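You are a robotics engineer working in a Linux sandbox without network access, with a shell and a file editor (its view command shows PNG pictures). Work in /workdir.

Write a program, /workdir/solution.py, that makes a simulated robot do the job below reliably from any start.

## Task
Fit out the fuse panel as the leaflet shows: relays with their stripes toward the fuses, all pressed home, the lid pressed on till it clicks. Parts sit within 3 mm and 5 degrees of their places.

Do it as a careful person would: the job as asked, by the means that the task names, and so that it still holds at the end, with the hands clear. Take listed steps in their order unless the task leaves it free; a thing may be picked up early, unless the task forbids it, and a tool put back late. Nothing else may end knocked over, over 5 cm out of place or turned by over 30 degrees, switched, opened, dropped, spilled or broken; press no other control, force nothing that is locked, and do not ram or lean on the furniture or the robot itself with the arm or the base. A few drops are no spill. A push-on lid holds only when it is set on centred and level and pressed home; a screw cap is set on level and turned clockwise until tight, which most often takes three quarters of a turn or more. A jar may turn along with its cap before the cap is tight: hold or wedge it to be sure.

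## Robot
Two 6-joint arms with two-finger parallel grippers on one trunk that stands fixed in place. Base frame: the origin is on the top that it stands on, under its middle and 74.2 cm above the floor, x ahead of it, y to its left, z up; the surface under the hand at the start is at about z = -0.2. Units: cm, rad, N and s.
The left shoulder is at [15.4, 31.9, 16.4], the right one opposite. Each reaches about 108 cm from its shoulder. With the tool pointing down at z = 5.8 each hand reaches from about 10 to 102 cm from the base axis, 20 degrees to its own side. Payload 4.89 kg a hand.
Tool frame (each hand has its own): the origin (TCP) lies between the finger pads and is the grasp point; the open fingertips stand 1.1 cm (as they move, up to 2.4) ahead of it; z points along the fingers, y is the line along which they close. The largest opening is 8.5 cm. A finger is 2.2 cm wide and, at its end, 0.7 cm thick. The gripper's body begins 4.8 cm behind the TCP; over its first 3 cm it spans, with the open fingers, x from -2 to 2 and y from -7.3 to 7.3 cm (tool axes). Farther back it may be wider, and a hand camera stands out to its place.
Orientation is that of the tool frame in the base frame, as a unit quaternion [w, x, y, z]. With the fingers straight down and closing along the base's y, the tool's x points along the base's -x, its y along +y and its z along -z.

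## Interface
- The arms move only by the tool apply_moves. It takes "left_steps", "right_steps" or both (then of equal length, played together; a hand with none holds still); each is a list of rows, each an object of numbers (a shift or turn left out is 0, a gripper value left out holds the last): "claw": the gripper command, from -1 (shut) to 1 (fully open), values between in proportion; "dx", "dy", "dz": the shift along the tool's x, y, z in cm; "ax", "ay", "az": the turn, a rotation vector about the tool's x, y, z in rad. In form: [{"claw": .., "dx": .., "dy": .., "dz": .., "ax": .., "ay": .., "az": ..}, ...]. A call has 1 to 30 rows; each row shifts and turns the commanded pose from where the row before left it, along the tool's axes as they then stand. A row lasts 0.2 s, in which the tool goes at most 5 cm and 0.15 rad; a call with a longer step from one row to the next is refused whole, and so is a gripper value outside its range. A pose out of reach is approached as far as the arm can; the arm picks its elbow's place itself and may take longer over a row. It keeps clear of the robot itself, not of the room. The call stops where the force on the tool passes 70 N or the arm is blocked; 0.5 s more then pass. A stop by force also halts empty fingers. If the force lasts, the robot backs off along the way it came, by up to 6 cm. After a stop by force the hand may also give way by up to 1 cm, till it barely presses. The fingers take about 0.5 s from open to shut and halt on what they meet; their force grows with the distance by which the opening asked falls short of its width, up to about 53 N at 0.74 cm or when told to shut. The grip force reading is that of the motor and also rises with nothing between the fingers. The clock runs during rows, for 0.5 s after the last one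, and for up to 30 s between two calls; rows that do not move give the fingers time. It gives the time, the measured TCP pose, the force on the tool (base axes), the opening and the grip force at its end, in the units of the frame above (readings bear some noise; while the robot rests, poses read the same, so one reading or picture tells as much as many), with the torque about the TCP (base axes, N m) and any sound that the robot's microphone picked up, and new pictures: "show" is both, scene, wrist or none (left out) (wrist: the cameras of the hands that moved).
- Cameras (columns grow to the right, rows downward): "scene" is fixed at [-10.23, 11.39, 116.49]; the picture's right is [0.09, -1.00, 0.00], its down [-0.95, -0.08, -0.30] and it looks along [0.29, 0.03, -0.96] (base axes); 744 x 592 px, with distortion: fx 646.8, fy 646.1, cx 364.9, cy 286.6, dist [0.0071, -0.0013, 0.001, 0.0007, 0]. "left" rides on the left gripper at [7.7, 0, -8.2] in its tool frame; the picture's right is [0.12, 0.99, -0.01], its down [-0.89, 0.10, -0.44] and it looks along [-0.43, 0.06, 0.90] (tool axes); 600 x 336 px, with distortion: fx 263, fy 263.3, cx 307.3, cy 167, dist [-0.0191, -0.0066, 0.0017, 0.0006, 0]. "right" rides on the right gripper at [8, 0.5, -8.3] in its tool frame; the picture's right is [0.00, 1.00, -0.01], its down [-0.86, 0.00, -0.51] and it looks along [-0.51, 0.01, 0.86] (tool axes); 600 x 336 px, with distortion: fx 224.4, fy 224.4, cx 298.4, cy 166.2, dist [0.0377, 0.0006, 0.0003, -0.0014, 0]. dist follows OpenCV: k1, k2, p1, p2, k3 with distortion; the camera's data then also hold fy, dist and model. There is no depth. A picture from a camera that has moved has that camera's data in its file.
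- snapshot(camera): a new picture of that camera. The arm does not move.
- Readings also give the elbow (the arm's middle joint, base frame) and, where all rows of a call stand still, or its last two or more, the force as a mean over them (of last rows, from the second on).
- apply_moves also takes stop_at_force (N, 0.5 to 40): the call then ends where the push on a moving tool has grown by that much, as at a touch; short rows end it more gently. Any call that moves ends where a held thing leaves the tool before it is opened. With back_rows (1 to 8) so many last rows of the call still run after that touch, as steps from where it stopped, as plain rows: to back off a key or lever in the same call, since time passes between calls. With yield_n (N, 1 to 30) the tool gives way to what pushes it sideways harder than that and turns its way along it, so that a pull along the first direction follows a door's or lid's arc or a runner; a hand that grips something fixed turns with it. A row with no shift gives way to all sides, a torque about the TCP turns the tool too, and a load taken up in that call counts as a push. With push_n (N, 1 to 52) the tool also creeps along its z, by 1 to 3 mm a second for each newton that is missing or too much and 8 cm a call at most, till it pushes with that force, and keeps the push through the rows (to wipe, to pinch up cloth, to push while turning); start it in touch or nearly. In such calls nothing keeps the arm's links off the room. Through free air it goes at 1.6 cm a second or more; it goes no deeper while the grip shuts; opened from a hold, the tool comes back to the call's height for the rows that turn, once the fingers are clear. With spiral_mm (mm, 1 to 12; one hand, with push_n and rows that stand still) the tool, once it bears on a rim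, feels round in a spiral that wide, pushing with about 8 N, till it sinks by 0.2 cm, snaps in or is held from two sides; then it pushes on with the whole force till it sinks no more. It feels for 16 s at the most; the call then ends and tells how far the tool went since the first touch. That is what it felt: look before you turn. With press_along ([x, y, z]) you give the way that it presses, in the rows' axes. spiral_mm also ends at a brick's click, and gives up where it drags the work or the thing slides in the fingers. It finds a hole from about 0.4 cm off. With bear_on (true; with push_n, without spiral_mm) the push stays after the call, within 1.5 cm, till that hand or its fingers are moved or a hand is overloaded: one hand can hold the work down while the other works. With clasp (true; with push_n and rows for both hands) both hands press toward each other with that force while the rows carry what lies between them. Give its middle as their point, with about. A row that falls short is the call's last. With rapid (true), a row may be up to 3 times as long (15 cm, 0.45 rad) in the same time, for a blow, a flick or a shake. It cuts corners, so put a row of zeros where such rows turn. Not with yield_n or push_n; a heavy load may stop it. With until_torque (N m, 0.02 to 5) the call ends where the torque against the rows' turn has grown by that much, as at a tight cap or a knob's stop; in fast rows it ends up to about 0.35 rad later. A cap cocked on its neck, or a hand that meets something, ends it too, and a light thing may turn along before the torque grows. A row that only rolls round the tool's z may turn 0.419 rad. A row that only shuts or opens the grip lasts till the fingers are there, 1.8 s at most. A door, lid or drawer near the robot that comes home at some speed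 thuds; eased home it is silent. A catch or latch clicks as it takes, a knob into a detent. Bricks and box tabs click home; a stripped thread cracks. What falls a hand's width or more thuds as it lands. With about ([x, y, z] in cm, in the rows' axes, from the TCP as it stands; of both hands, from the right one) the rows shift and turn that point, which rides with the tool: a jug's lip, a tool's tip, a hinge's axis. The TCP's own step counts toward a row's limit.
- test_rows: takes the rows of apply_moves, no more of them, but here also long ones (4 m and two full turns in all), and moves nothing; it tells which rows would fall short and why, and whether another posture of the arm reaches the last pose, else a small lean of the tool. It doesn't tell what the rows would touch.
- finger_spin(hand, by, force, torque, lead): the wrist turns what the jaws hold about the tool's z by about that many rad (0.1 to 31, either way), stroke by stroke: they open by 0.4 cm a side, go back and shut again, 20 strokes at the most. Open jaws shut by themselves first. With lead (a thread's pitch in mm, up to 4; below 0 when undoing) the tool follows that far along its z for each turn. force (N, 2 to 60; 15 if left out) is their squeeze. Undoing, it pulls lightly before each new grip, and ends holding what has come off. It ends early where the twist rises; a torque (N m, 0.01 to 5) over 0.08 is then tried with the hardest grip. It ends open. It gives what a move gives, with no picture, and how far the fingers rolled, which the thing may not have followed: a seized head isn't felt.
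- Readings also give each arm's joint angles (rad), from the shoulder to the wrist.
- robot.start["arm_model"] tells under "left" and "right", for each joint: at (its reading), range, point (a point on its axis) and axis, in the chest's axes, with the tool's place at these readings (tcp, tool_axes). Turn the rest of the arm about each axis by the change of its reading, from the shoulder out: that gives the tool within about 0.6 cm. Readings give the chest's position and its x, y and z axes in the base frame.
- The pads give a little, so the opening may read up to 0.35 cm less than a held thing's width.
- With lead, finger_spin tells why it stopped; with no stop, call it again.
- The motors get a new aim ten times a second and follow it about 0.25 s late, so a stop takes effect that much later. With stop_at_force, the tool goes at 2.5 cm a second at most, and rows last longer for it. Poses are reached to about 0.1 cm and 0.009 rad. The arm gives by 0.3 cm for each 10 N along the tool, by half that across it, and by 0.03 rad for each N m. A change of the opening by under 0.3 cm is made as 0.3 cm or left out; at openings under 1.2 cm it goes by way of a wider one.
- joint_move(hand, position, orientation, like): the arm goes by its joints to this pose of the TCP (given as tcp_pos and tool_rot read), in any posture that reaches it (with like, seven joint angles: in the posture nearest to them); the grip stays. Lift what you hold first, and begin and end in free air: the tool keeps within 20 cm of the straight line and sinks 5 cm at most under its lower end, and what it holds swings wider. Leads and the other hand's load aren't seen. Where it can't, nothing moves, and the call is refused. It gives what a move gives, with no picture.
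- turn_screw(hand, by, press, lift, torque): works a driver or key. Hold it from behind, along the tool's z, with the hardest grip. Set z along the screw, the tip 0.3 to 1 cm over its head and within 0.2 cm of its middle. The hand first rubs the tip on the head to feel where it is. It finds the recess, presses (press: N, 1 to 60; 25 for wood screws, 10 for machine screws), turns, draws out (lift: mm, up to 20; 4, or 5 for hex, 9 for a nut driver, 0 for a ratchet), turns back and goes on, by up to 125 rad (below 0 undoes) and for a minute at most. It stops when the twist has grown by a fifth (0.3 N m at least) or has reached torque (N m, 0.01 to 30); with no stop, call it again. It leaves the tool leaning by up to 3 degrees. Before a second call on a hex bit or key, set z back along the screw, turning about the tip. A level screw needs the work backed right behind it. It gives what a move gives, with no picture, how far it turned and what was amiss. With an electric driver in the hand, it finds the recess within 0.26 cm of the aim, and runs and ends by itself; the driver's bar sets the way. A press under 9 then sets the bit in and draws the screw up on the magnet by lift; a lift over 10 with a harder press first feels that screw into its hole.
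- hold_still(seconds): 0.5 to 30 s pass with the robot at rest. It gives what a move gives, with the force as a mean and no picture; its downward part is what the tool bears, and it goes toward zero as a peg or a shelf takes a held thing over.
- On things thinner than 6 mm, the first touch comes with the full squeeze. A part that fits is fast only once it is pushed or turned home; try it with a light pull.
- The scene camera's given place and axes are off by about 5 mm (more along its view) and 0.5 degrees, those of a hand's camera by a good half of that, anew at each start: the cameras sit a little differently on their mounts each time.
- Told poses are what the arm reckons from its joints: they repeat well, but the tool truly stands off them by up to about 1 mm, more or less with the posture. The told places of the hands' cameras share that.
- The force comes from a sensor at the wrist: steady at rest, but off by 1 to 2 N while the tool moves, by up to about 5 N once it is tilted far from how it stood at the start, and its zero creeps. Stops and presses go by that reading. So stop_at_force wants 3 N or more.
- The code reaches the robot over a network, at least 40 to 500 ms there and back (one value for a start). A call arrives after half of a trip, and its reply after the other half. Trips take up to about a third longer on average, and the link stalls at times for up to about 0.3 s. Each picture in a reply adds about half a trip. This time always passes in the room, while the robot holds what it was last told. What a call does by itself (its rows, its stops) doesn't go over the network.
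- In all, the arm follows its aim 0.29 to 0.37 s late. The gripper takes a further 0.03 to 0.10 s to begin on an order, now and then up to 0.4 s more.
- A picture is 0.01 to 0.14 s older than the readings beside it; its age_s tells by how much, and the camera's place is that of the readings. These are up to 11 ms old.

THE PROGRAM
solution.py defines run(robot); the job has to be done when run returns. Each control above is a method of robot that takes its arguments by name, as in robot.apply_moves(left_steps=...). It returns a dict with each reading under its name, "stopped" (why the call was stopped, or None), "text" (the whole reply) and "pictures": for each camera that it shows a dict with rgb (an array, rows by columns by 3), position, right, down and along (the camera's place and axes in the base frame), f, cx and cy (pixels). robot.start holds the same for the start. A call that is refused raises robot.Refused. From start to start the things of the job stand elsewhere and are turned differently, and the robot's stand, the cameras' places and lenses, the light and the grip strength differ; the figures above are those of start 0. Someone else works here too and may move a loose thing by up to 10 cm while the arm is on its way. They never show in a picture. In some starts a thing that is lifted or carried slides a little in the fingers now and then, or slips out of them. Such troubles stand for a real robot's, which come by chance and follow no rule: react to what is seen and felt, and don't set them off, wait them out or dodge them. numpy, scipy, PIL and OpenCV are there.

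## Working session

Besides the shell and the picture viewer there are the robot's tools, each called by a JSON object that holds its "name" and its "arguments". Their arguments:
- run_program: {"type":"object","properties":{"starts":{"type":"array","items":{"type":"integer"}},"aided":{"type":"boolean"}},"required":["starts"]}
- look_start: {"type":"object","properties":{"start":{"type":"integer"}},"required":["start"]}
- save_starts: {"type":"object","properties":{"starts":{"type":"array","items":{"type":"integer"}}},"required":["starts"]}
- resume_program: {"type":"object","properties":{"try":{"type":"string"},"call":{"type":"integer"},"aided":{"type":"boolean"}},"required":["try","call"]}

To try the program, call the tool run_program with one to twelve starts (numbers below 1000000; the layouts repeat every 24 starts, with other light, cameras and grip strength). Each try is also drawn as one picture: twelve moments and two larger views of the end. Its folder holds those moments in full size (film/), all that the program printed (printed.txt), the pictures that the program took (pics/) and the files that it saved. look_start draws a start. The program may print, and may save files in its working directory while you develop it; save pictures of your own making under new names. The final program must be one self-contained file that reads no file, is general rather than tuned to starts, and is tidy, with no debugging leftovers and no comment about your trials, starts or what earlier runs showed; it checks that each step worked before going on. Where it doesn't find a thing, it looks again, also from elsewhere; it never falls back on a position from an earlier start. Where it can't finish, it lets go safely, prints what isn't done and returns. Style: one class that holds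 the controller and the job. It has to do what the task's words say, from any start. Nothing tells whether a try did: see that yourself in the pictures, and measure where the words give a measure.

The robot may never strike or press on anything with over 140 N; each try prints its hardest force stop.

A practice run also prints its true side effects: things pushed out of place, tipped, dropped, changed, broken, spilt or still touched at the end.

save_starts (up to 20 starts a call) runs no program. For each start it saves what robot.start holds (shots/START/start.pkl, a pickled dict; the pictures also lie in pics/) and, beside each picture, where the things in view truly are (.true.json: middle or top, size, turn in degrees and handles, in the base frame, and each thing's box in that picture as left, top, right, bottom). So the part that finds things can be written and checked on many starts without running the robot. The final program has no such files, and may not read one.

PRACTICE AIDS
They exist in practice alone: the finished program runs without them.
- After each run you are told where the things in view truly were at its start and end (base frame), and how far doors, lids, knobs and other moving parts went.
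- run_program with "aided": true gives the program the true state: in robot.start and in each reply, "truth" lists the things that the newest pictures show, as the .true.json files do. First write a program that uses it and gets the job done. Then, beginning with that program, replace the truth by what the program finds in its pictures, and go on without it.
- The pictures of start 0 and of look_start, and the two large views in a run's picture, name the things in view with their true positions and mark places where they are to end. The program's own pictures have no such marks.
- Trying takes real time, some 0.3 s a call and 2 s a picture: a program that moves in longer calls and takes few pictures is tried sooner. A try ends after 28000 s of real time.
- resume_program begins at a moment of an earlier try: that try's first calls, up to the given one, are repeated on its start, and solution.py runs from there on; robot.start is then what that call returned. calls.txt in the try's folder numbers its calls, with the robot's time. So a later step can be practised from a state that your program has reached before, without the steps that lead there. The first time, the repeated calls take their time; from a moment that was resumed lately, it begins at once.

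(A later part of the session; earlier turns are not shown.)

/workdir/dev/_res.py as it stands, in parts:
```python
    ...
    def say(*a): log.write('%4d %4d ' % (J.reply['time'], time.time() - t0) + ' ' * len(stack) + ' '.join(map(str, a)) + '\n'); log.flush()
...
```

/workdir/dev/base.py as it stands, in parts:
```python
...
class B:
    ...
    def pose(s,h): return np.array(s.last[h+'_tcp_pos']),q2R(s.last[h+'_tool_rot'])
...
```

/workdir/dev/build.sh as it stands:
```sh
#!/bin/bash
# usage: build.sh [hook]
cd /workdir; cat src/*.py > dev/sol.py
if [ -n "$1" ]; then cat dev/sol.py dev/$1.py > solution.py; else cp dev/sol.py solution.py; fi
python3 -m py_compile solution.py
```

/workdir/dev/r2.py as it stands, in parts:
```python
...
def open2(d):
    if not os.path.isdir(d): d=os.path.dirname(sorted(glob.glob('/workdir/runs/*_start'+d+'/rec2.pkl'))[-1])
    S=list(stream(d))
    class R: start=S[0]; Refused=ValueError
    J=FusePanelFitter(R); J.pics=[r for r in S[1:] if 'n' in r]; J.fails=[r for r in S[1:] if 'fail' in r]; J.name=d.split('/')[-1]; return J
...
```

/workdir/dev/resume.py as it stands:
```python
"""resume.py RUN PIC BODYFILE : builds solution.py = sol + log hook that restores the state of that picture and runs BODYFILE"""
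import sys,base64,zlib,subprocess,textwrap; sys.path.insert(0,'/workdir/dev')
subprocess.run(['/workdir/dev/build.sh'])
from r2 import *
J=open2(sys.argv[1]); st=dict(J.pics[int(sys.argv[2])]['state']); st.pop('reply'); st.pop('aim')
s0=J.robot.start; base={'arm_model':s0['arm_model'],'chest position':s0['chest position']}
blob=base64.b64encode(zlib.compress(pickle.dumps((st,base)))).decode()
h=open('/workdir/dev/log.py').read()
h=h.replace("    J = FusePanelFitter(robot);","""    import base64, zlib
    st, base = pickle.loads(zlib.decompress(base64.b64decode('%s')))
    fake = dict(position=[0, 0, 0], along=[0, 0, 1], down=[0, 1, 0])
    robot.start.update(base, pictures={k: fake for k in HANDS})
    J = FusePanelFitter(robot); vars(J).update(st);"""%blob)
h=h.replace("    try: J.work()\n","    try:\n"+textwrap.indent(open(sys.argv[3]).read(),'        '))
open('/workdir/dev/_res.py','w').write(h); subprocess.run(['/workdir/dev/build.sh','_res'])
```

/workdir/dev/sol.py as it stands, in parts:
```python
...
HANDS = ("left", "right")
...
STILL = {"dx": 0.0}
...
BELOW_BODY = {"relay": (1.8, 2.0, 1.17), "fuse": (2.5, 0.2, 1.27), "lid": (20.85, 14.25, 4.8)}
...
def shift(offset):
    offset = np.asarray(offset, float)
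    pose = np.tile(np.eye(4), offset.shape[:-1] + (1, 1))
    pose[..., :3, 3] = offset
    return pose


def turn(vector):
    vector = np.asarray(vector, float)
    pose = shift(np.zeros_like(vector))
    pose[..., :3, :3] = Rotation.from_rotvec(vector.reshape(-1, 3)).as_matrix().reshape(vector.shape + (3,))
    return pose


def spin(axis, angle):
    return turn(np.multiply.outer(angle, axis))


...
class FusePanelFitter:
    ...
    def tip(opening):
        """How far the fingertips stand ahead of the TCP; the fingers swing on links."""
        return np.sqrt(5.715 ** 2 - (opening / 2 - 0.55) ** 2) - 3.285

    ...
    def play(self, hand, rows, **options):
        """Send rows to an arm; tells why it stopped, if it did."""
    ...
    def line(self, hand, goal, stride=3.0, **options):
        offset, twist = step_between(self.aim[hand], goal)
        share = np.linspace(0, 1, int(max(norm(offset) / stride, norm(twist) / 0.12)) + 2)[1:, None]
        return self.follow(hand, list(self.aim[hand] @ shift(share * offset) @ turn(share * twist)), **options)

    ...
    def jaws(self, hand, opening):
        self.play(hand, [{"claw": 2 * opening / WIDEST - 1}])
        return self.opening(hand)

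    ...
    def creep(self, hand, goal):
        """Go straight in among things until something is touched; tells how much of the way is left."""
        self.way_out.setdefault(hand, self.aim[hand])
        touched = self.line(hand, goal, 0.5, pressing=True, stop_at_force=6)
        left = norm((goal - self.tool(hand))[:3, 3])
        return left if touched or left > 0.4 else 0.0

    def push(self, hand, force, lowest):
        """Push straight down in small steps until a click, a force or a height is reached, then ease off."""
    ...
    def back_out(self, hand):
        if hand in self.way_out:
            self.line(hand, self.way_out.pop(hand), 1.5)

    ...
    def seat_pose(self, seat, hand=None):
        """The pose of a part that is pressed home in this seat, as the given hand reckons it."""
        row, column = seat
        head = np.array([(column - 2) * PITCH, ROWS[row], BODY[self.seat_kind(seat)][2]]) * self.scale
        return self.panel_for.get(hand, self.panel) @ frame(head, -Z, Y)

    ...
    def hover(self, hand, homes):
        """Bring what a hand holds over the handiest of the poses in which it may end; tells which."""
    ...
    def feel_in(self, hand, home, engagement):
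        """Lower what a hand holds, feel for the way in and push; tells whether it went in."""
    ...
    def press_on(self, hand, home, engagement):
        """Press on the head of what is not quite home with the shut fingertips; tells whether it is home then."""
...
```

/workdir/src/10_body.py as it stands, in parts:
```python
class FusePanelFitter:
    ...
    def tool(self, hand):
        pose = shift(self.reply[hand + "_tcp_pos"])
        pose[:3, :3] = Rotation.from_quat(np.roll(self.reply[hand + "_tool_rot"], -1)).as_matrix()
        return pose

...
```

```bash
cd /workdir && cat > dev/snaps.py <<'E'
import sys,re,glob,numpy as np
for f in sorted(sum([glob.glob('runs/%s_*/log.txt'%b) for b in sys.argv[1:]],[])):
    L=[l for l in open(f).read().split('\n') if '*call' in l]; out=[]
    for i,l in enumerate(L):
        if ' snap ' in l.split('}')[1][45:] or '}  snap' in l:
            w=float(re.search(r' w (\S+)',l).group(1)); F=eval(re.search(r'F \[([^\]]*)\]',L[i-1]).group(1))[2]
            m=re.search(r'limit at (\d+)',l)
            out.append('%s%d%s'%('T' if w<.2 else 'f' if w<1.2 else 'L' if w<2 else 'r',F,'!'+m.group(1) if m else ''))
    print(f.split('/')[1][9:],' '.join(out))
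E
python dev/snaps.py 022 023 025 028; cat src/60_grasp.py
```

```text
52 r25 r26 r16 r19 r26 T29 T33 f23 T36 T34 T35 T40!77 T34!70 T38!87 T30 L0
53 r0 r0 r17 r19 r20 T38 T31 f32 f24 T29 f29 f26 T35 T39!78 f28 L0
54 r26 T41 T32 T31 T33 T39 T41 T42!92 T32!84 T33 T38!81 T33!70 f27 T19 T34!74 L0
55 T34 T29 T34 T30 T33 f25 f25 f26 f26 f28 f22 f27 f27 f25 f26 T35
57 r19 r18 r20 r17 r20 f19 f22 f19 f20 f17 f21 f20 f18 f17 f20 T43
59 T34!75 T37 T31 T30!70 T32 f20 f20 f22 f23 f23 f22 f21 f20 f24 f19 T34
60 r24 r24 r24 r24 T33 f16 f0 f0 T31 f19 f32 f33 f22 f21 f0 L24
63 r0 r21 r20 r21 r21 f24 T37 T34 T35 f25 f26 T34 f24 T35 T36 L0
64 r21 r20 r25 r23 T28 f25 T36 f23 f23 f27 T30 f25 f24 T33
66 r18 r18 r27 r27 r21 f19 f20 f20 f23 f22 f20 f22 f21 f21 f19 L1
64 r23 r22 r20 T33!90 r27 T32 T35 f24 T28 T44 f24 T36 T28 T36 T21 T31
69 r25 r24 r24 r24 r25 f22 f27 f21 T1 f30 f21 f20 f18 T30 f21 L-1
71 r1 r14 r1 r20 r24 f19 T34 f18 T29 f21 f18 T33 f19 f24 f17 T33
88 r18 r0 r0 r1 r20 f0 f0 f0 f0 f0 f15 f0 f0 f12 f0 T44
72 r20 r20 r16 r18 r21 f23 f23 f23 f30 f19 f23 f24 f21 f22 f21 L17
73 r17 r0 r15 r18 T38 f24 T34 T33 T32 T35 T34 T31 T46 f24 T37!70 T35
74 T32 r23 r25 r28 T33 f20 f21 f21 f22 f25 f18!70 f21 f26 T33 f23 L27
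75 r0 r0 r0 r1 r0 f24 f20 f25 f19 f25 f23 f22 f29 f25 f24 T41
79 r25 r0 r0 r14 r0 f0 f1 f0 f0 f0 f1 f0 f17 f0 f14 L20
80 r29 r24 r21 r23 r26 T30 f27 T34 f29 T33 f22 T33 T30!70 f23 T32 T34
82 r27 T38 T39 r22 T39!70 T1 T15 f17 f25 f21 f19 f19 f28 f22 f19 L17
85 r26 T34 r22 r30 r20 T34 f25 f23 f23 f23 T34 T35 f25 T39 f19 L28
86 r30 T32 r25 T31 T33 T33 f20 T32 T40!70 T35 T34 f25 f21 T34 T36 L23
93 r22 r23 T34 r24 T32 f28 T36 f25 f28 f28 f24 f27 f24 f26 T33 L16
94 r20 r28 r20 T23 r31 f12 f1 f1 f14 f-1 f0 f21 f17 f0 f19 L20
95 T40 T34 T33 r28
101 r24 r24 r24 T31 r23 f25 f0 f0 f1 f0 f0 f0 f0 f0 f0 T32
104 T38 r26 T32 T35 T33 f23 f12 f12 f24 f13 f16 f20 f25 f19 f23 L18
106 T34 T30 T30 T31 T32 f21 f22 f25 f23 f22 T31 f31 T32 f28 T47 T41
109 r25 r25 r20 r28 r25 f29 T36 T31 T43 T21 T41!70 T36 T33 T35 T44 L34
111 T33 r23 r27 T34 T34 T33 f27 T35 T35 T26 T32 T32 f25 T33 T36 L39
112 r26 T30 r31 f25!70 f27 f31!72 f29!70 f32!70 T0 f15 f22 f20 f23
114 T31!133 T32!100 T31!70 T40!134 T32 f0 f22 f22 f22 f23 f21 f15 f18 f22 f1 T34
117 r25 r23 T29 r28 T33 f12 f11 f1 f17 f16 f12 f16 f17 f1 f1 L10
118 r21 r20 r22 T31 T30!70 f22 f20 f23 f21 f23 f23 f22 f22 f24 f22 L23
119 T31 T42 T32 T42!79 T31 f23 f21 f21 f21 f25 f31 f18 f24 f20 f21 L19
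96 r27 T34 T39 r25 T42 f18 f20 f27 f17 f22 f28 f23 f29 f30 f22 L18
99 r22 r28 T30 T31 r16 f23 f21 f19 f0 f21 f23 f20 f0 f23 f11 L11

    # ------------------------------------------------------------------ picking up and setting down

    def best_reach(self, hand, goals, costs, opening, boxes, best=None):
        """Improve on the best choice so far with the cheapest of these tool poses that the hand can go straight in to."""
        best = best or Item(cost=np.inf, hand=None)
        joints, reached = self.inverse(hand, goals[:, None] @ shift(np.outer((-STANDOFF, 0), Z)))
        reached = reached.all(1) & (np.abs(joints[:, 0] - joints[:, 1]).max(1) < 0.7)
        costs = np.where(reached, costs + 0.15 * self.effort(self.joints(hand), joints[:, 0]), np.inf)
        balls = self.hand_balls(opening, fine=True)
        wanted = np.clip(0.75 - 0.1 * balls[:, 2], 0.5, 1.5)
        for batch in np.array_split(np.argsort(costs), len(costs) // 60 + 1):
            batch = batch[costs[batch] < best.cost]
            if not len(batch):
                break
            arm_room = self.clearance(hand, joints[batch], opening, hand_too=False).min(1)
            batch, arm_room = batch[arm_room > -1], arm_room[arm_room > -1]
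            if len(batch):
                near = [piece for piece in boxes if box_distance(goals[batch, :3, 3], [piece]).min() < 4 + 2 * piece[1].max()]
                points = carry(goals[batch, None] @ shift(np.outer((-3, 0), Z)), balls[:, :3])
                room = np.minimum(box_distance(points, near), points[..., 2] - self.table + 9 * (balls[:, 2] > -2))
                room = ((room - balls[:, 3]) / wanted).min((1, 2))
                totals = np.where(room > 0, costs[batch] + 3 * ramp(room, 1, 0) ** 2 + np.interp(arm_room, (-1, 0, 1.5), (12, 1, 0)), np.inf)
                if totals.min() < best.cost:
                    best = Item(cost=totals.min(), hand=hand, goal=goals[batch[totals.argmin()]], opening=opening)
        return best

    def approach(self, choice, opening=None):
        self.travel(choice.hand, choice.goal @ shift(-STANDOFF * Z), opening, choice.goal)

    def span(self, thing, axis):
        """A thing's width along one of its axes, and the point that ends midway between the jaws."""
        size = self.size(thing) + abs(axis[2]) * BELOW_BODY[thing.kind][2] * self.scale * Z
        return np.abs(axis) @ size, size * Z / 2

    @staticmethod
    def by_head(grip):
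        """Whether a part can be plugged in as it is held: from above, with the fingers between the rows."""
        return (grip[..., 2, 2] > 0.95) & (np.abs(grip[..., 1, 1]) > 0.9)

    def pad_contact(self, thing, holds, width):
        """For tool poses in a thing's frame: the area that both pads bear on, and how much they leave free below its head."""
        pads = carry(holds, grid((-width / 2, width / 2), np.linspace(-1, 1, 11), self.tip(width) - np.arange(0.1, 3.2, 0.2))[:, (1, 0, 2)])
        size = self.size(thing)
        depth = size / 2 - np.abs(pads - size * Z / 2) + 9 * (np.abs(holds[..., None, :3, 1]) > 0.8)
        areas = [0.04 * pad.sum(-1) for pad in np.split(ramp(depth.min(-1), -0.1, 0.1), 2, -1)]
        return np.minimum(*areas), np.where(depth[..., :2].min(-1) > -0.3, pads[..., 2], 9).min(-1) - 0.1

    def grasps(self, thing, axis):
        """Tool poses that close on a thing along one of its axes, and how poor each is."""
        (width, centre), size = self.span(thing, axis), self.size(thing)
        bottom = self.middle(thing)[2] - np.abs(thing.pose[2, :3]) @ size / 2
        floor = (bottom if bottom > self.table + 0.4 else self.table) + 0.15
        turns = grid(np.arange(32) * np.pi / 16, (0, -0.1, 0.1, -0.25, 0.25), (0, -0.25, 0.25))
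        holds = frame(centre, np.roll(axis, 1), axis) @ spin(Y, turns[:, 0]) @ spin(Z, turns[:, 2]) @ spin(X, turns[:, 1])
        downward = -(thing.pose @ holds)[:, 2, 2]
        costs = 2.5 * (1 - downward) + np.abs(turns) @ (0, 5, 10)
        places = grid(np.arange(-1.5, 1.6, 0.25), [0], np.arange(-0.3, 1, 0.3) - self.tip(width))
        holds, costs = (holds[downward > 0.45, None] @ shift(places)).reshape(-1, 4, 4), np.repeat(costs[downward > 0.45], len(places))
        goals = thing.pose @ holds
        tips = carry(goals, grid((-1.1, 1.1), (-width / 2 - 1, width / 2 + 1), [self.tip(width)]))
        raised = np.maximum(floor - tips[..., 2].min(1), 0) / -goals[:, 2, 2]
        distinct = (raised < 0.3) | (np.resize(places[:, 2], len(holds)) == places[0, 2])
        holds, costs = (holds @ shift(-np.outer(raised, Z)))[distinct], costs[distinct]
        area, free = self.pad_contact(thing, holds, width)
        ready = self.by_head(holds) | (thing.kind == "lid")
        passable = (axis[2] == 0) & (holds[:, 2, 2] < 0.22) & (free > 0.48 * size[2])
        aside, ahead = carry(inv(holds), [centre])[:, 0, ::2].T
        costs += np.where(ready, np.abs(aside) + np.abs(self.tip(width) - ahead - 0.6) + 20 * (1 - holds[:, 2, 2]) * (thing.kind != "lid"),
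                          np.where(passable, 3 * np.maximum(holds[:, 2, 2], 0), 6 + 2 * axis[2]))
        usable = area > 0.4
        goals = thing.pose @ holds[usable, None] @ spin(Z, (0, np.pi))
        return goals.reshape(-1, 4, 4), np.repeat(costs[usable] + 1 / area[usable], 2)

    def plan_grasp(self, thing):
        best, boxes = None, self.obstacles(thing)
        for axis in [Y] if thing.kind == "lid" else [X, Y, Z]:
            goals, costs = self.grasps(thing, axis)
            costs += 0.5 * thing.failures * self.random.uniform(size=len(costs))
            costs += 6 * sum(norm((goals - end) * (0, 0, 9, 1), axis=(1, 2)) < 3 for end in self.dead_ends)
            for (play, extra), hand in product(((1.8, 0), (1.1, 0.5), (0.6, 1.5)), HANDS):
                best = self.best_reach(hand, goals, costs + extra, self.span(thing, axis)[0] + play, boxes, best)
        return best

    def centred(self, thing, grip, width):
        """A grip as the jaws make it: they centre a thing, and turn it parallel to the pads unless they stay wider than it is."""
        axis = np.eye(3)[np.abs(grip[1, :3]).argmax()]
        lean = np.cross(grip[:3, :3] @ axis * np.sign(grip[1, :3] @ axis), Y)
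        span, centre = self.span(thing, axis)
        pivot = carry(grip, [centre])[0]
        return shift(pivot * (1, 0, 1)) @ turn(lean * ramp(width - span, 0.3, 0.1)) @ shift(-pivot) @ grip

    def close_on(self, hand, thing, pose):
        """Shut the jaws on a thing at this pose, and see that they stop at its width."""
        grip, before = inv(self.tool(hand)) @ pose, self.opening(hand)
        axis, width = np.eye(3)[np.abs(grip[1, :3]).argmax()], self.jaws(hand, 0)
        if not self.size(thing) @ axis - 0.45 < width < self.span(thing, axis)[0] + 0.3 + 2 * norm(np.cross(grip[1, :3], axis)):
            self.jaws(hand, before)
            raise RuntimeError(f"the jaws did not close on the {thing.kind}")
        self.held[hand] = Item(**{**vars(thing), "grip": self.centred(thing, grip, width), "width": width})

    def release(self, hand, play):
        thing, self.held[hand] = self.held[hand], None
        thing.pose = self.tool(hand) @ thing.grip
        self.jaws(hand, thing.width + play)
        return thing

    def pick_up(self, thing, choice):
        """Take hold of a thing as planned and lift it; tells the hand."""
        hand = choice.hand
        if hand is None:
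            raise RuntimeError(f"the {thing.kind} is out of reach")
        self.approach(choice, choice.opening)
        view = self.look(hand)
        self.appraise(view, [])
        spots = carry(thing.pose, grid((-0.25, 0.25), (-0.25, 0.25), (0.25, 0.75)) * self.size(thing))
        if np.sum(self.in_sight(view, spots, view.depth) & (self.chart([view], spots) < 0.3)) > 3:
            raise RuntimeError(f"the {thing.kind} is no longer where it was")
        short = self.creep(hand, choice.goal)
        if short > 0.5:
            self.dead_ends.append(choice.goal)
            raise RuntimeError("the hand was held up on the way down")
        if short:
            self.line(hand, self.aim[hand] @ shift(-0.2 * Z))
        self.close_on(hand, thing, thing.pose)
        self.parts = [part for part in self.parts if part is not thing]
        self.large.pop(thing.kind, None)
        pins = self.boxes_of(thing)[1][0][:3, 3]
        for holder in self.large.values():
            if holder.kind != "lid" and thing.pose[2, 2] < -0.7 and box_distance(pins, self.boxes_of(holder)) < 0.3:
                self.hold_down(OTHER[hand], holder, pins)
        self.back_out(hand)
        self.back_out(OTHER[hand])
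        return hand

    def fingertip_poses(self, spots, leans):
        """Tool poses that set the shut fingertips on these spots from above, and a cost for the lean of each."""
        heading, lean, roll = grid(np.arange(16) * np.pi / 8, leans, (0, np.pi)).T
        poses = shift(spots)[:, None] @ spin(Z, heading) @ spin(Y, np.pi + lean) @ spin(Z, roll) @ shift(-self.tip(0) * Z)
        return poses.reshape(-1, 4, 4), np.tile(3 * lean, len(spots))

    def hold_down(self, hand, holder, pins):
        """Set the fingertips on a holder, so that it stays behind when a part is pulled out of it."""
        spots = carry(holder.pose, grid(np.linspace(-0.4, 0.4, 9), [0], [-0.5]) * self.size(holder))
        goals, costs = self.fingertip_poses(spots, (0.3, 0.6, 0.85))
        gaps = ball_gap(self.body(hand, self.inverse(hand, goals)[0], 0).all, self.arm_balls(OTHER[hand]))
        costs += np.where(gaps > 1, 0.3 * norm(goals[:, :3, 3] - pins, axis=1), np.inf)
        choice = self.best_reach(hand, goals, costs, 0, self.obstacles(holder))
        if choice.hand:
            self.approach(choice, 0)
            self.creep(hand, shift(-1.5 * Z) @ choice.goal)

    def free_places(self, room):
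        """Level poses on the bench, and a cost that is low where it is clear and easy to reach."""
        cells = self.bench_cells()[::5, ::5].reshape(-1, 3)
        costs = np.maximum(room - box_distance(cells, self.obstacles()), 0) + norm((cells - 36 * X) * (0.16, 0.06, 0), axis=1)
        best, angles = np.argsort(costs)[:25], np.arange(12) * np.pi / 6
        return (shift(cells[best, None]) @ spin(Z, angles)).reshape(-1, 4, 4), np.repeat(costs[best], len(angles))

    def set_down(self, hand):
        """Put what a hand holds on a clear part of the bench."""
        thing = self.held[hand]
        thing.pose = min(CUBE_TURNS, key=lambda rest: (rest @ inv(thing.grip))[2, 2])
        lowest = min(pose[2, 3] - np.abs(pose[2, :3]) @ half for pose, half in self.boxes_of(thing))
        fingers = carry_balls(thing.pose @ inv(thing.grip), self.hand_balls(thing.width, fine=True))
        lowest = min(lowest, np.min(fingers[:, 2] - fingers[:, 3]))
        places, costs = self.free_places(14 if thing.kind == "lid" else 7)
        goals = places @ shift((0.05 - lowest) * Z - self.middle(thing) * (1, 1, 0)) @ thing.pose @ inv(thing.grip)
        choice = self.best_reach(hand, goals, costs, thing.width + 1.5, self.obstacles())
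        if choice.hand is None:
            raise RuntimeError(f"there is no place to set the {thing.kind} down")
        self.approach(choice)
        self.creep(hand, choice.goal)
        self.release(hand, 1.5)
        if thing.kind == "lid":
            self.large["lid"] = thing
        else:
            self.parts.append(thing)
        self.back_out(hand)

    def plan_shove(self, part):
        """Where to set the shut fingertips down behind a hemmed-in part, and the stroke that takes it to open bench."""
        middle, boxes = self.middle(part), self.obstacles(part)
        outline = np.vstack([carry(pose, grid(*[(-1, 0, 1)] * 3) * half) for pose, half in self.boxes_of(part)])
        outline[:, 2] = middle[2]
        posts = np.vstack([self.posts(hand) for hand in HANDS])
        level = min(part.pose[:3, :3].T, key=lambda axis: abs(axis[2])) * (1, 1, 0)
        lengths, best = np.arange(0, 10, 0.5), Item(cost=np.inf, hand=None)
        for eighth in range(8):
            way = spin(Z, eighth * np.pi / 4)[:3, :3] @ unit(level)
            places = outline + lengths[:, None, None] * way
            gaps = np.min([box_distance(places, boxes).min(1), ball_gap(np.insert(places, 3, 3, -1), posts) / 2, self.inland(places).min(1) / 2], 0)
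            gains = (np.minimum(gaps, 2.2) - gaps[0] - 0.05 * lengths) * (np.minimum.accumulate(gaps) > min(gaps[0], 0) - 0.25)
            if gains.max() < 0.3:
                continue
            behind = np.max((middle - outline) @ way) + 1.4
            stroke = (lengths[gains.argmax()] + 0.6) * way
            goals, costs = self.fingertip_poses(middle - behind * way + np.outer((-0.2, 0.1), Z), (0, 0.3))
            swept = [(shift(-share * stroke) @ pose, half) for pose, half in boxes for share in (0, 0.33, 0.67, 1)]
            for hand in HANDS:
                joints, reached = self.inverse(hand, shift(stroke) @ goals)
                cramped = ~reached | (self.clearance(hand, joints, 0, hand_too=False) < 0)
                best = self.best_reach(hand, goals, costs + eighth % 2 + 4 * cramped - 2 * gains.max(), 0, swept, best)
                vars(best).setdefault("stroke", stroke)
        return best

    def shove_clear(self, part):
        choice = self.plan_shove(part)
        hand = choice.hand
        if hand is None:
            raise RuntimeError(f"the {part.kind} is out of the fingers' reach")
        self.approach(choice, 0)
        if self.creep(hand, choice.goal):
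            self.line(hand, shift(0.2 * Z) @ self.aim[hand])
        self.creep(hand, shift(choice.stroke) @ self.aim[hand])
        self.way_out[hand] = self.aim[hand] @ shift(-STANDOFF * Z)
        self.back_out(hand)
        part.pose = shift(0.7 * choice.stroke) @ part.pose
```

```bash
cd /workdir && cat src/10_body.py | sed -n 1,75p; cat > tmp/body.py <<'E'
J.aim = {h: J.tool(h) for h in HANDS}
am = R.apply_moves
def am2(**k):
    o = am(**k)
    if o['stopped'] and 'limit' in o['stopped']: say('TEXT', o['stopped'])
    return o
R.apply_moves = staticmethod(am2)
h = 'left'
part = J.held[h]
home = J.hover(h, J.seat_pose((0, 0), h)[None])
eng = BELOW_BODY['relay'][2] * J.scale
goal = home @ inv(part.grip)
say('goal', goal[:3, 3])
J.feel_in(h, home, eng)
for trial in range(8):
    J.held[h] = None
    J.jaws(h, 3.5)
    J.back_out(h)
    J.way_out[h] = J.aim[h]
    say('TRIAL', trial)
    J.press_on(h, home, eng)
    J.line(h, shift(3 * Z) @ goal, opening=3.5)
    J.way_out[h] = J.aim[h]
    J.line(h, goal, 1)
    J.jaws(h, 0)
    J.line(h, shift(2.5 * Z) @ goal, 0.5, pressing=True)
    J.held[h] = part
    say('pulled', J.tool(h)[:3, 3], J.reply[h + '_force'])
    J.feel_in(h, home, eng)
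say('GRIPPED')
J.push(h, 60, goal[2, 3] - 0.4)
E
python - <<'E'
import sys; sys.path.insert(0,'dev')
from r2 import *
J=open2('runs/028_start114'); print(J.pics[31]['call'])
E
python dev/resume.py runs/028_start114 31 tmp/body.py
```

```text
class FusePanelFitter:
    """The controller of both arms and the job. A step that does not work out raises RuntimeError."""

    def __init__(self, robot):
        self.robot = robot
        self.reply = robot.start
        self.random = np.random.default_rng(0)
        self.aim = {hand: self.tool(hand) for hand in HANDS}
        self.mounts = {hand: [inv(self.tool(hand)) @ self.told_pose(robot.start["pictures"][hand])] for hand in HANDS}
        self.lens = {hand: np.eye(4) for hand in HANDS}
        self.rays = {}
        self.white = {}
        self.wood = {}
        self.held = {hand: None for hand in HANDS}
        self.way_out = {}
        self.clicks = 0
        self.setbacks = 0
        self.scale = 0.96
        self.table = 0.0
        self.headroom = 30.0
        self.panel = None
        self.panel_for = {}
        self.leaflet = None
        self.large = {}
        self.parts = []
        self.lost_at = None
        self.hunches = []
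        self.dead_ends = []
        self.plan = {}
        self.seated = {}
        self.lid_on = False

    # ------------------------------------------------------------------ the robot's shape

    def tool(self, hand):
        pose = shift(self.reply[hand + "_tcp_pos"])
        pose[:3, :3] = Rotation.from_quat(np.roll(self.reply[hand + "_tool_rot"], -1)).as_matrix()
        return pose

    def joints(self, hand):
        return np.delete(self.reply[hand + "_joint angles"], 2)

    def opening(self, hand):
        return float(np.clip(self.reply[hand + "_gripper_width"], 0, WIDEST))

    @staticmethod
    def tip(opening):
        """How far the fingertips stand ahead of the TCP; the fingers swing on links."""
        return np.sqrt(5.715 ** 2 - (opening / 2 - 0.55) ** 2) - 3.285

    def shoulder(self, hand):
        return np.add(self.robot.start["arm_model"][hand]["point"][0], self.robot.start["chest position"])

    def forward(self, hand, joints):
        """The tool's pose and the corners of the arm's links at these joint angles."""
        side = INWARD[hand]
        pan, lift, elbow, pitch, yaw, roll = np.moveaxis(np.asarray(joints)[..., None], -2, 0)
        out = np.cos(pan) * X + side * np.sin(pan) * Y
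        across = side * np.cross(Z, out)
        root = self.shoulder(hand) + 0 * out
        knee = root + 42.5 * (np.sin(lift) * out + np.cos(lift) * Z)
        wrist = knee + 39.2 * (np.sin(lift + elbow) * out + np.cos(lift + elbow) * Z)
        slope = lift + elbow - pitch
        link = np.cos(slope) * out - np.sin(slope) * Z
        z = np.cos(yaw) * across - np.sin(yaw) * (np.cos(slope) * Z + np.sin(slope) * out)
        x = -np.cos(roll) * link - side * np.sin(roll) * np.cross(z, link)
        bend = wrist + 13.4 * across
        hub = bend + 10 * link
        corners = [root - 11 * Z, root, root + 14 * across, knee + 14 * across, knee, wrist, wrist - 1.5 * across,
                   bend, bend - 2 * link, hub, hub - 2 * z, hub + 9 * z]
        return frame(hub + 24.2 * z, z, np.cross(z, x)), np.stack(corners, -2)

    def inverse(self, hand, pose):
82
```

{"name": "resume_program", "arguments": {"try": "028_start114", "call": 82}}

```text
start 114: the program ran to its end; ended at 542 s after 212 calls; force stops 4, the hardest at 127 N; side effects: fp relay2 is still touched; picture: runs/029_start114/film.png
truly, at the start (base frame, cm): blade fuse middle [18.1, 27.9, 0.3], turned 15.0 degrees; blade fuse middle [51.6, 4.5, 0.3], turned -148.0 degrees; blade fuse middle [19.5, 2.1, 0.3], turned 82.0 degrees; blade fuse middle [43.6, 16.4, 0.3], turned 54.0 degrees; blade fuse middle [49.1, 51.4, 0.3], turned -36.0 degrees; blade fuse middle [49.7, 21.8, 0.3], turned -62.0 degrees; blade fuse middle [20.3, 15.9, 0.3], turned -56.0 degrees; blade fuse middle [48.3, 30.8, 0.3], turned 109.0 degrees; blade fuse middle [28.2, 35.9, 0.3], turned 138.0 degrees; blade fuse middle [29.7, 21.4, 0.3], turned 72.0 degrees; cube relay middle [39.9, -29.6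, 1.1], turned 56.0 degrees; cube relay middle [33.1, -10.7, 1.1], turned 53.0 degrees; cube relay middle [41.3, -21.4, 1.1], turned -92.0 degrees; cube relay middle [5.5, -23.4, 1.1], turned 131.0 degrees; cube relay middle [31.8, -19.7, 1.1], turned -9.0 degrees; panel lid middle [44.5, -7.9, 3.0], turned -101.0 degrees
truly, at the end (base frame, cm): blade fuse middle [18.1, 27.9, 0.3], turned 15.0 degrees; blade fuse middle [51.6, 4.5, 0.3], turned -148.0 degrees; blade fuse middle [19.5, 2.1, 0.3], turned 82.0 degrees; blade fuse middle [43.6, 16.4, 0.3], turned 54.0 degrees; blade fuse middle [49.1, 51.4, 0.3], turned -36.0 degrees; blade fuse middle [49.7, 21.8, 0.3], turned -62.0 degrees; blade fuse middle [20.3, 15.9, 0.3], turned -56.0 degrees; blade fuse middle [48.3, 30.8, 0.3], turned 109.0 degrees; blade fuse middle [28.2, 35.9, 0.3], turned 138.0 degrees; blade fuse middle [29.7, 21.4, 0.3], turned 72.0 degrees; cube relay middle [35.6, 11.9, 4.3], turned -100.0 degrees; cube relay middle [33.1, -10.7, 1.1], turned 53.0 degrees; cube relay middle [41.3, -21.4, 1.1], turned -92.0 degrees; cube relay middle [5.5, -23.4, 1.1], turned 131.0 degrees; cube relay middle [31.8, -19.7, 1.1], turned -9.0 degrees; panel lid middle [44.5, -7.9, 3.0], turned -101.0 degrees
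sim 542 real 316 pics 0
```

```bash
cd /workdir && sed 's/the force on the tool//; s/changed by as much as was asked; the c//; s/{.*}//' runs/029_start114/log.txt | grep -v 'is_held' | cut -c11-300 | head -90
```

```text
goal [35.52 11.8   7.35]
 *call 2 left  it sank and bears again, or is held from two sides; the comm None [35.4, 11.81, 8.18] F [-0.7, 0.6, 1.2] w 2.6 [[-0.2, -0.05, 0.0]]
 *call 4 left   None [35.43, 11.8, 7.89] F [-1.3, 0.9, 15.2] w 2.6 []
 *call 5 left   None [35.43, 11.81, 7.82] F [-2.9, 1.7, 24.4] w 2.6 []
 *call 6 left   None [35.41, 11.79, 7.74] F [-2.0, 3.2, 32.0] w 2.6 []
 *call 7 left   None [35.39, 11.79, 7.7] F [-1.8, 1.4, 34.8] w 2.6 []
feel_in left [35.54 11.91  5.92] 1.09 -> True
TRIAL 0
 *call 15 left    None [35.59, 11.89, 8.88] F [-1.0, 0.7, 0.8] w 0.0 []
 *call 17 left   None [35.66, 11.87, 8.87] F [-3.0, 1.2, 23.1] w 0.0 []
 *call 18 left   None [35.64, 11.87, 8.8] F [-1.3, 2.3, 32.8] w 0.0 []
 *call 19 left   snap [35.62, 11.85, 8.38] F [-1.1, 2.3, 33.1] w 0.0 []
press_on left [35.54 11.91  5.92] 1.09 -> True
*call 25 left   pop [35.46, 11.82, 9.89] F [0.0, 0.4, -0.6] w 2.6 []
pulled [35.46 11.82  9.89] [0.0, 0.4, -0.6]
 *call 27 left  it sank and bears again, or is held from two sides; the comm None [35.36, 11.91, 8.23] F [-0.4, -0.8, 1.6] w 2.6 [[-0.16, 0.12, 0.03]]
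 *call 29 left   None [35.37, 11.88, 7.94] F [-1.3, 0.0, 14.6] w 2.6 []
 *call 30 left   None [35.39, 11.87, 7.89] F [-3.0, 1.5, 23.8] w 2.6 []
 *call 31 left   None [35.39, 11.86, 7.81] F [-3.9, 0.4, 30.8] w 2.6 []
 *call 32 left   None [35.39, 11.88, 7.78] F [-3.2, -1.7, 33.5] w 2.6 []
feel_in left [35.54 11.91  5.92] 1.09 -> True
TRIAL 1
 *call 40 left    None [35.58, 11.87, 8.91] F [-0.5, 0.0, 0.8] w 0.0 []
 *call 42 left   None [35.62, 11.84, 8.89] F [-1.3, 1.5, 23.0] w 0.0 []
 *call 43 left   None [35.63, 11.85, 8.81] F [-2.0, 0.5, 31.5] w 0.0 []
 *call 44 left   snap [35.61, 11.86, 8.37] F [-1.5, 2.0, 31.2] w 0.0 []
press_on left [35.54 11.91  5.92] 1.09 -> True
*call 50 left   pop [35.49, 11.9, 9.87] F [-0.2, 1.1, -1.7] w 2.6 []
pulled [35.49 11.9   9.87] [-0.2, 1.1, -1.7]
 *call 52 left  it sank and bears again, or is held from two sides; the comm None [35.34, 12.02, 8.17] F [-1.6, 0.8, 2.4] w 2.6 [[-0.2, 0.16, -0.06]]
 *call 53 left   None [35.35, 12.01, 8.16] F [-4.5, 2.2, 13.1] w 2.6 []
 *call 54 left   None [35.35, 12.03, 7.96] F [-5.0, 0.9, 19.7] w 2.6 []
 *call 55 left   None [35.32, 12.02, 7.88] F [-4.6, 2.6, 28.4] w 2.6 []
 *call 56 left   None [35.34, 12.01, 7.83] F [-4.8, 3.2, 33.1] w 2.6 []
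feel_in left [35.54 11.91  5.92] 1.09 -> True
TRIAL 2
 *call 64 left    None [35.56, 11.91, 8.9] F [-0.7, 0.7, -0.2] w 0.0 []
 *call 66 left   None [35.6, 11.89, 8.88] F [-1.6, 1.2, 20.2] w 0.0 []
 *call 67 left   None [35.65, 11.86, 8.82] F [-1.1, 1.8, 30.3] w 0.0 []
 *call 68 left   snap [35.59, 11.92, 8.37] F [0.6, -0.5, 28.4] w 0.0 []
press_on left [35.54 11.91  5.92] 1.09 -> True
*call 74 left   pop [35.51, 11.82, 9.92] F [-1.1, 0.0, -2.2] w 2.6 []
pulled [35.51 11.82  9.92] [-1.1, 0.0, -2.2]
 *call 76 left  it sank and bears again, or is held from two sides; the comm None [35.37, 11.68, 8.31] F [0.2, 0.6, 1.1] w 2.6 [[-0.19, -0.1, 0.03]]
 *call 78 left   None [35.41, 11.7, 7.98] F [-1.0, 1.8, 15.3] w 2.6 []
 *call 79 left   None [35.42, 11.69, 7.93] F [-2.8, 2.4, 24.8] w 2.6 []
 *call 80 left   None [35.42, 11.63, 7.82] F [-1.7, 2.9, 30.8] w 2.6 []
 *call 81 left   None [35.4, 11.64, 7.77] F [-0.8, -0.1, 34.0] w 2.6 []
feel_in left [35.54 11.91  5.92] 1.09 -> True
TRIAL 3
 *call 89 left    None [35.55, 11.92, 8.94] F [0.2, 0.1, 0.0] w 0.0 []
 *call 91 left   None [35.66, 11.99, 8.87] F [-0.4, 5.2, 20.3] w 0.0 []
 *call 92 left   None [35.61, 11.96, 8.8] F [0.3, 6.3, 32.0] w 0.0 []
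 *call 93 left   passed its limit at 104 N (the reading snap [35.43, 11.91, 8.37] F [-3.2, -0.8, 6.9] w 0.0 []
 TEXT stopped in row 3 (left hand):  passed its limit at 104 N (the readings are from after the stop); the commanded pose is now the measured one
press_on left [35.54 11.91  5.92] 1.09 -> True
*call 99 left   pop [35.69, 11.96, 9.85] F [-0.4, 0.2, -1.2] w 2.6 []
pulled [35.69 11.96  9.85] [-0.4, 0.2, -1.2]
 *call 101 left  it sank and bears again, or is held from two sides; the comm None [35.59, 11.76, 8.17] F [-0.8, 0.9, 2.3] w 2.6 [[-0.09, -0.2, -0.18]]
 *call 102 left   None [35.6, 11.75, 8.2] F [-3.9, 2.0, 13.9] w 2.6 []
 *call 103 left   None [35.59, 11.78, 7.87] F [-3.6, 0.8, 17.1] w 2.6 []
 *call 104 left   None [35.59, 11.74, 7.8] F [-4.3, 4.9, 28.2] w 2.6 []
 *call 105 left   None [35.58, 11.75, 7.74] F [-4.3, 4.3, 33.4] w 2.6 []
feel_in left [35.54 11.91  5.92] 1.09 -> True
TRIAL 4
 *call 113 left    None [35.6, 11.95, 8.9] F [-1.1, 1.1, 2.0] w 0.0 []
 *call 115 left   None [35.7, 11.91, 8.89] F [-3.6, 3.3, 23.6] w 0.0 []
 *call 116 left   None [35.64, 11.95, 8.81] F [-2.2, 2.9, 33.1] w 0.0 []
 *call 117 left   passed its limit at 109 N (the reading snap [35.43, 11.97, 8.37] F [-4.4, 2.0, 16.8] w 0.0 []
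 TEXT stopped in row 3 (left hand):  passed its limit at 109 N (the readings are from after the stop); the commanded pose is now the measured one
press_on left [35.54 11.91  5.92] 1.09 -> True
*call 123 left   pop [35.61, 11.85, 9.9] F [-1.0, 0.7, -0.6] w 2.6 []
pulled [35.61 11.85  9.9 ] [-1.0, 0.7, -0.6]
 *call 125 left  it sank and bears again, or is held from two sides; the comm None [35.48, 11.75, 8.19] F [0.2, 0.9, 1.4] w 2.6 [[-0.15, -0.12, -0.12]]
 *call 126 left   None [35.5, 11.75, 8.15] F [-2.0, 2.0, 12.1] w 2.6 []
 *call 127 left   None [35.5, 11.73, 8.15] F [-5.8, 3.7, 24.5] w 2.6 []
 *call 128 left   None [35.45, 11.78, 7.83] F [-2.6, 1.5, 23.1] w 2.6 []
 *call 129 left   None [35.49, 11.75, 7.78] F [-4.2, 2.8, 33.5] w 2.6 []
feel_in left [35.54 11.91  5.92] 1.09 -> True
TRIAL 5
 *call 137 left    None [35.59, 11.91, 8.91] F [-0.9, 0.7, 1.4] w 0.0 []
 *call 139 left   None [35.64, 11.88, 8.9] F [-2.0, 1.7, 23.8] w 0.0 []
 *call 140 left   None [35.65, 11.94, 8.78] F [-2.6, 0.6, 32.6] w 0.0 []
 *call 141 left   passed its limit at 105 N (the reading snap [35.55, 11.92, 8.37] F [-1.3, 0.3, 1.3] w 0.0 []
 TEXT stopped in row 3 (left hand):  passed its limit at 105 N (the readings are from after the stop); the commanded pose is now the measured one
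press_on left [35.54 11.91  5.92] 1.09 -> True
*call 147 left   pop [35.51, 11.81, 9.87] F [-1.0, 0.7, -0.9] w 2.6 []
pulled [35.51 11.81  9.87] [-1.0, 0.7, -0.9]
 *call 149 left  it sank and bears again, or is held from two sides; the comm None [35.22, 11.77, 8.12] F [-1.7, 0.1, 2.1] w 2.6 [[-0.31, -0.02, -0.08]]
 *call 150 left   None [35.22, 11.76, 8.11] F [-4.4, 1.7, 12.7] w 2.6 []
```

```bash
cd /workdir && sed 's/the force on the tool//; s/changed by as much as was asked; the c//; s/{.*}//' runs/029_start114/log.txt | grep -v 'is_held' | cut -c11-300 | tail -6; cat > tmp/rig.py <<'E'
import re
J.aim = {h: J.tool(h) for h in HANDS}
am = R.apply_moves; seen = []
def am2(**k):
    o = am(**k)
    m = re.search(r'limit at (\d+)', o['stopped'] or '')
    seen.append('%d/%.2f%s%s' % (o[h + '_force'][2], o[h + '_tcp_pos'][2], '!' + m.group(1) if m else '', '*' if o.get('heard') else ''))
    return o
R.apply_moves = staticmethod(am2)
h = [s for s in HANDS if J.held[s]][0]
part = J.held[h]
home = J.hover(h, J.seat_pose(SEAT, h) @ spin(Z, [0] if part.kind == 'relay' else [0, np.pi]))
eng = BELOW_BODY[part.kind][2] * J.scale
goal = home @ inv(part.grip); up = J.aim[h]
say('goal', goal[:3, 3])
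def tip_press(opening, tilt, off, mode):
    clicks = J.clicks
    J.held[h] = None; J.jaws(h, part.width + .9); J.line(h, up, 1.5)
    g = max(home @ spin(Z, (0, np.pi)), key=lambda pose: pose[:3, 0] @ J.aim[h][:3, 0]) @ turn(np.array(tilt, float)) @ shift(-J.tip(opening) * Z - off)
    J.line(h, shift(3 * Z) @ g, opening=opening)
    J.creep(h, shift(-0.6 * Z) @ g); seen[:] = seen[-1:]
    if mode == 'n':
        J.play(h, [STILL] * 5, push_n=50); J.aim[h] = J.tool(h)
    else:
        J.push(h, 62, g[2, 3] - 0.9)
    r = ' '.join(seen)
    J.line(h, up, 1.5); J.line(h, shift(3 * Z) @ goal, opening=part.width + .9); J.line(h, goal, 1); J.jaws(h, 0)
    return r
J.feel_in(h, home, eng)
for name, *v in VARIANTS:
    if name == 'G':
        seen[:] = []; J.push(h, v[0], goal[2, 3] - 0.4); r = ' '.join(seen)
    else:
        r = tip_press(*v)
    say('RESULT', name, r)
    J.line(h, shift(2.5 * Z) @ goal, 0.5, pressing=True)
    J.held[h] = part
    if not J.feel_in(h, home, eng):
        J.line(h, shift(2.5 * Z) @ goal, 0.5, pressing=True); J.feel_in(h, home, eng)
E
cat > tmp/body.py <<'E'
SEAT = (0, 0)
VARIANTS = [('O', 1.3, (0, 0, 0), (0, 0, 0), ''), ('E', 0, (0, 0.25, 0), (-1.0, 0, 0), ''), ('1F', 5, (0, 0, 0), (0, 2.85, 0), ''), ('N', 0, (0, 0, 0), (0, 0, 0), 'n')] * 6 + [('G', 58)] * 6
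E
cat tmp/rig.py >> tmp/body.py; python dev/resume.py runs/028_start114 31 tmp/body.py
```

```text
GRIPPED
*call 208 left   None [35.46, 11.72, 7.88] F [-3.4, 2.2, 13.1] w 2.6 []
*call 209 left   None [35.45, 11.7, 7.88] F [-5.4, 3.3, 23.6] w 2.6 []
*call 210 left   None [35.47, 11.64, 7.79] F [-4.2, 2.6, 34.1] w 2.6 []
*call 211 left   snap [35.46, 11.73, 7.28] F [-4.1, -1.2, 32.4] w 2.6 []
END
```

{"name": "resume_program", "arguments": {"try": "028_start114", "call": 82}}

```text
start 114: the program ran to its end; ended at 906 s after 413 calls; force stops 4, the hardest at 146 N; side effects: fp relay2 is still touched; picture: runs/030_start114/film.png
truly, at the start (base frame, cm): blade fuse middle [18.1, 27.9, 0.3], turned 15.0 degrees; blade fuse middle [51.6, 4.5, 0.3], turned -148.0 degrees; blade fuse middle [19.5, 2.1, 0.3], turned 82.0 degrees; blade fuse middle [43.6, 16.4, 0.3], turned 54.0 degrees; blade fuse middle [49.1, 51.4, 0.3], turned -36.0 degrees; blade fuse middle [49.7, 21.8, 0.3], turned -62.0 degrees; blade fuse middle [20.3, 15.9, 0.3], turned -56.0 degrees; blade fuse middle [48.3, 30.8, 0.3], turned 109.0 degrees; blade fuse middle [28.2, 35.9, 0.3], turned 138.0 degrees; blade fuse middle [29.7, 21.4, 0.3], turned 72.0 degrees; cube relay middle [39.9, -29.6, 1.1], turned 56.0 degrees; cube relay middle [33.1, -10.7, 1.1], turned 53.0 degrees; cube relay middle [41.3, -21.4, 1.1], turned -92.0 degrees; cube relay middle [5.5, -23.4, 1.1], turned 131.0 degrees; cube relay middle [31.8, -19.7, 1.1], turned -9.0 degrees; panel lid middle [44.5, -7.9, 3.0], turned -101.0 degrees
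truly, at the end (base frame, cm): blade fuse middle [18.1, 27.9, 0.3], turned 15.0 degrees; blade fuse middle [51.6, 4.5, 0.3], turned -148.0 degrees; blade fuse middle [19.5, 2.1, 0.3], turned 82.0 degrees; blade fuse middle [43.6, 16.4, 0.3], turned 54.0 degrees; blade fuse middle [49.1, 51.4, 0.3], turned -36.0 degrees; blade fuse middle [49.7, 21.8, 0.3], turned -62.0 degrees; blade fuse middle [20.3, 15.9, 0.3], turned -56.0 degrees; blade fuse middle [48.3, 30.8, 0.3], turned 109.0 degrees; blade fuse middle [28.2, 35.9, 0.3], turned 138.0 degrees; blade fuse middle [29.7, 21.4, 0.3], turned 72.0 degrees; cube relay middle [35.6, 12.0, 5.1], turned -100.0 degrees; cube relay middle [33.1, -10.7, 1.1], turned 53.0 degrees; cube relay middle [41.3, -21.4, 1.1], turned -92.0 degrees; cube relay middle [5.5, -23.4, 1.1], turned 131.0 degrees; cube relay middle [31.8, -19.7, 1.1], turned -9.0 degrees; panel lid middle [44.5, -7.9, 3.0], turned -101.0 degrees
 line 523, in creep
    touched = self.line(hand, goal, 0.5, pressing=True, stop_at_force=6)
  File "solution.py", line 406, in line
    return self.follow(hand, list(self.aim[hand] @ shift(share * offset) @ turn(share * twist)), **options)
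           ~~~~~~~~~~~^^^^^^^^^^^^^^^^^^^^^^^^^^^^^^^^^^^^^^^^^^^^^^^^^^^^^^^^^^^^^^^^^^^^^^^^^^^^^^^^^^^^^
  File "solution.py", line 394, in follow
    stopped = self.play(hand, rows, **options)
  File "solution.py", line 381, in play
    raise RuntimeError(f"the {thing.kind} slipped out of the fingers")
RuntimeError: the relay slipped out of the fingers

sim 905 real 607 pics 0
```

```bash
cd /workdir && grep -h 'RESULT\|Error' runs/030_start114/log.txt | cut -c17-200 | sort -s -k1,1
```

```text
 1F 0/8.64 8/8.53 15/8.39 22/8.25 29/8.16 11/6.93 1/6.95
 1F 1/8.69 8/8.56 14/8.42 21/8.27 29/8.19 7/6.84 1/6.97
 1F 0/8.67 8/8.61 14/8.38 22/8.26 8/7.24 6/6.69 3/6.78
 1F 1/8.65 8/8.58 15/8.40 22/8.22 8/7.20 6/6.58 3/6.69
 E 1/9.07 13/9.06 23/9.02 32/8.97 35/8.56* 1/8.56
 E 0/9.06 13/9.04 23/9.05 31/9.00 34/8.56* 0/8.59
 E 1/9.09 14/9.09 23/9.07 33/9.03 45/8.95 44/8.55* 0/8.58
 E 1/9.08 13/9.08 22/9.05 32/9.00 34/8.56* 0/8.58
 N 0/8.94 1/8.37!113*
 N 0/8.90 39/8.38*
 N 1/8.88 39/8.35*
 N 1/8.91 1/8.39!146*
 O 0/8.96 9/8.95 20/8.94 29/8.86 30/8.40* 0/8.42
 O 0/8.99 10/8.96 21/8.94 31/8.86 2/8.41!70* 0/8.41
 O 0/8.95 10/8.95 21/8.94 30/8.86 30/8.41* 0/8.49
 O 0/8.96 10/8.94 20/8.94 31/8.87 5/8.41!74* 0/8.42
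 O 0/8.96 10/8.94 20/8.93 30/8.86 30/8.40* 0/8.42
e relay slipped out of the fingers
eError(f"the {thing.kind} slipped out of the fingers")
```

```bash
cd /workdir && cat > tmp/body.py <<'E'
SEAT = (0, 0)
VARIANTS = [('G', 58), ('E25', 0, (0, 0.25, 0), (-1.0, 0, 0), ''), ('E10', 0, (0, 0.1, 0), (-1.0, 0, 0), ''), ('EO10', 1.3, (0, 0.1, 0), (-1.0, 0, 0), '')] * 10
E
cat tmp/rig.py >> tmp/body.py; python dev/resume.py runs/028_start114 31 tmp/body.py
```

```text
(no output)
```

{"name": "resume_program", "arguments": {"try": "028_start114", "call": 82}}

```text
start 114: the program ran to its end; ended at 1832 s after 937 calls; force stops 11, the hardest at 138 N; side effects: fp relay2 is still touched; picture: runs/031_start114/film.png
truly, at the start (base frame, cm): blade fuse middle [18.1, 27.9, 0.3], turned 15.0 degrees; blade fuse middle [51.6, 4.5, 0.3], turned -148.0 degrees; blade fuse middle [19.5, 2.1, 0.3], turned 82.0 degrees; blade fuse middle [43.6, 16.4, 0.3], turned 54.0 degrees; blade fuse middle [49.1, 51.4, 0.3], turned -36.0 degrees; blade fuse middle [49.7, 21.8, 0.3], turned -62.0 degrees; blade fuse middle [20.3, 15.9, 0.3], turned -56.0 degrees; blade fuse middle [48.3, 30.8, 0.3], turned 109.0 degrees; blade fuse middle [28.2, 35.9, 0.3], turned 138.0 degrees; blade fuse middle [29.7, 21.4, 0.3], turned 72.0 degrees; cube relay middle [39.9, -29.6, 1.1], turned 56.0 degrees; cube relay middle [33.1, -10.7, 1.1], turned 53.0 degrees; cube relay middle [41.3, -21.4, 1.1], turned -92.0 degrees; cube relay middle [5.5, -23.4, 1.1], turned 131.0 degrees; cube relay middle [31.8, -19.7, 1.1], turned -9.0 degrees; panel lid middle [44.5, -7.9, 3.0], turned -101.0 degrees
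truly, at the end (base frame, cm): blade fuse middle [18.1, 27.9, 0.3], turned 15.0 degrees; blade fuse middle [51.6, 4.5, 0.3], turned -148.0 degrees; blade fuse middle [19.5, 2.1, 0.3], turned 82.0 degrees; blade fuse middle [43.6, 16.4, 0.3], turned 54.0 degrees; blade fuse middle [49.1, 51.4, 0.3], turned -36.0 degrees; blade fuse middle [49.7, 21.8, 0.3], turned -62.0 degrees; blade fuse middle [20.3, 15.9, 0.3], turned -56.0 degrees; blade fuse middle [48.3, 30.8, 0.3], turned 109.0 degrees; blade fuse middle [28.2, 35.9, 0.3], turned 138.0 degrees; blade fuse middle [29.7, 21.4, 0.3], turned 72.0 degrees; cube relay middle [35.6, 11.9, 4.7], turned -100.0 degrees; cube relay middle [33.1, -10.7, 1.1], turned 53.0 degrees; cube relay middle [41.3, -21.4, 1.1], turned -92.0 degrees; cube relay middle [5.5, -23.4, 1.1], turned 131.0 degrees; cube relay middle [31.8, -19.7, 1.1], turned -9.0 degrees; panel lid middle [44.5, -7.9, 3.0], turned -101.0 degrees
sim 1832 real 1415 pics 0
```

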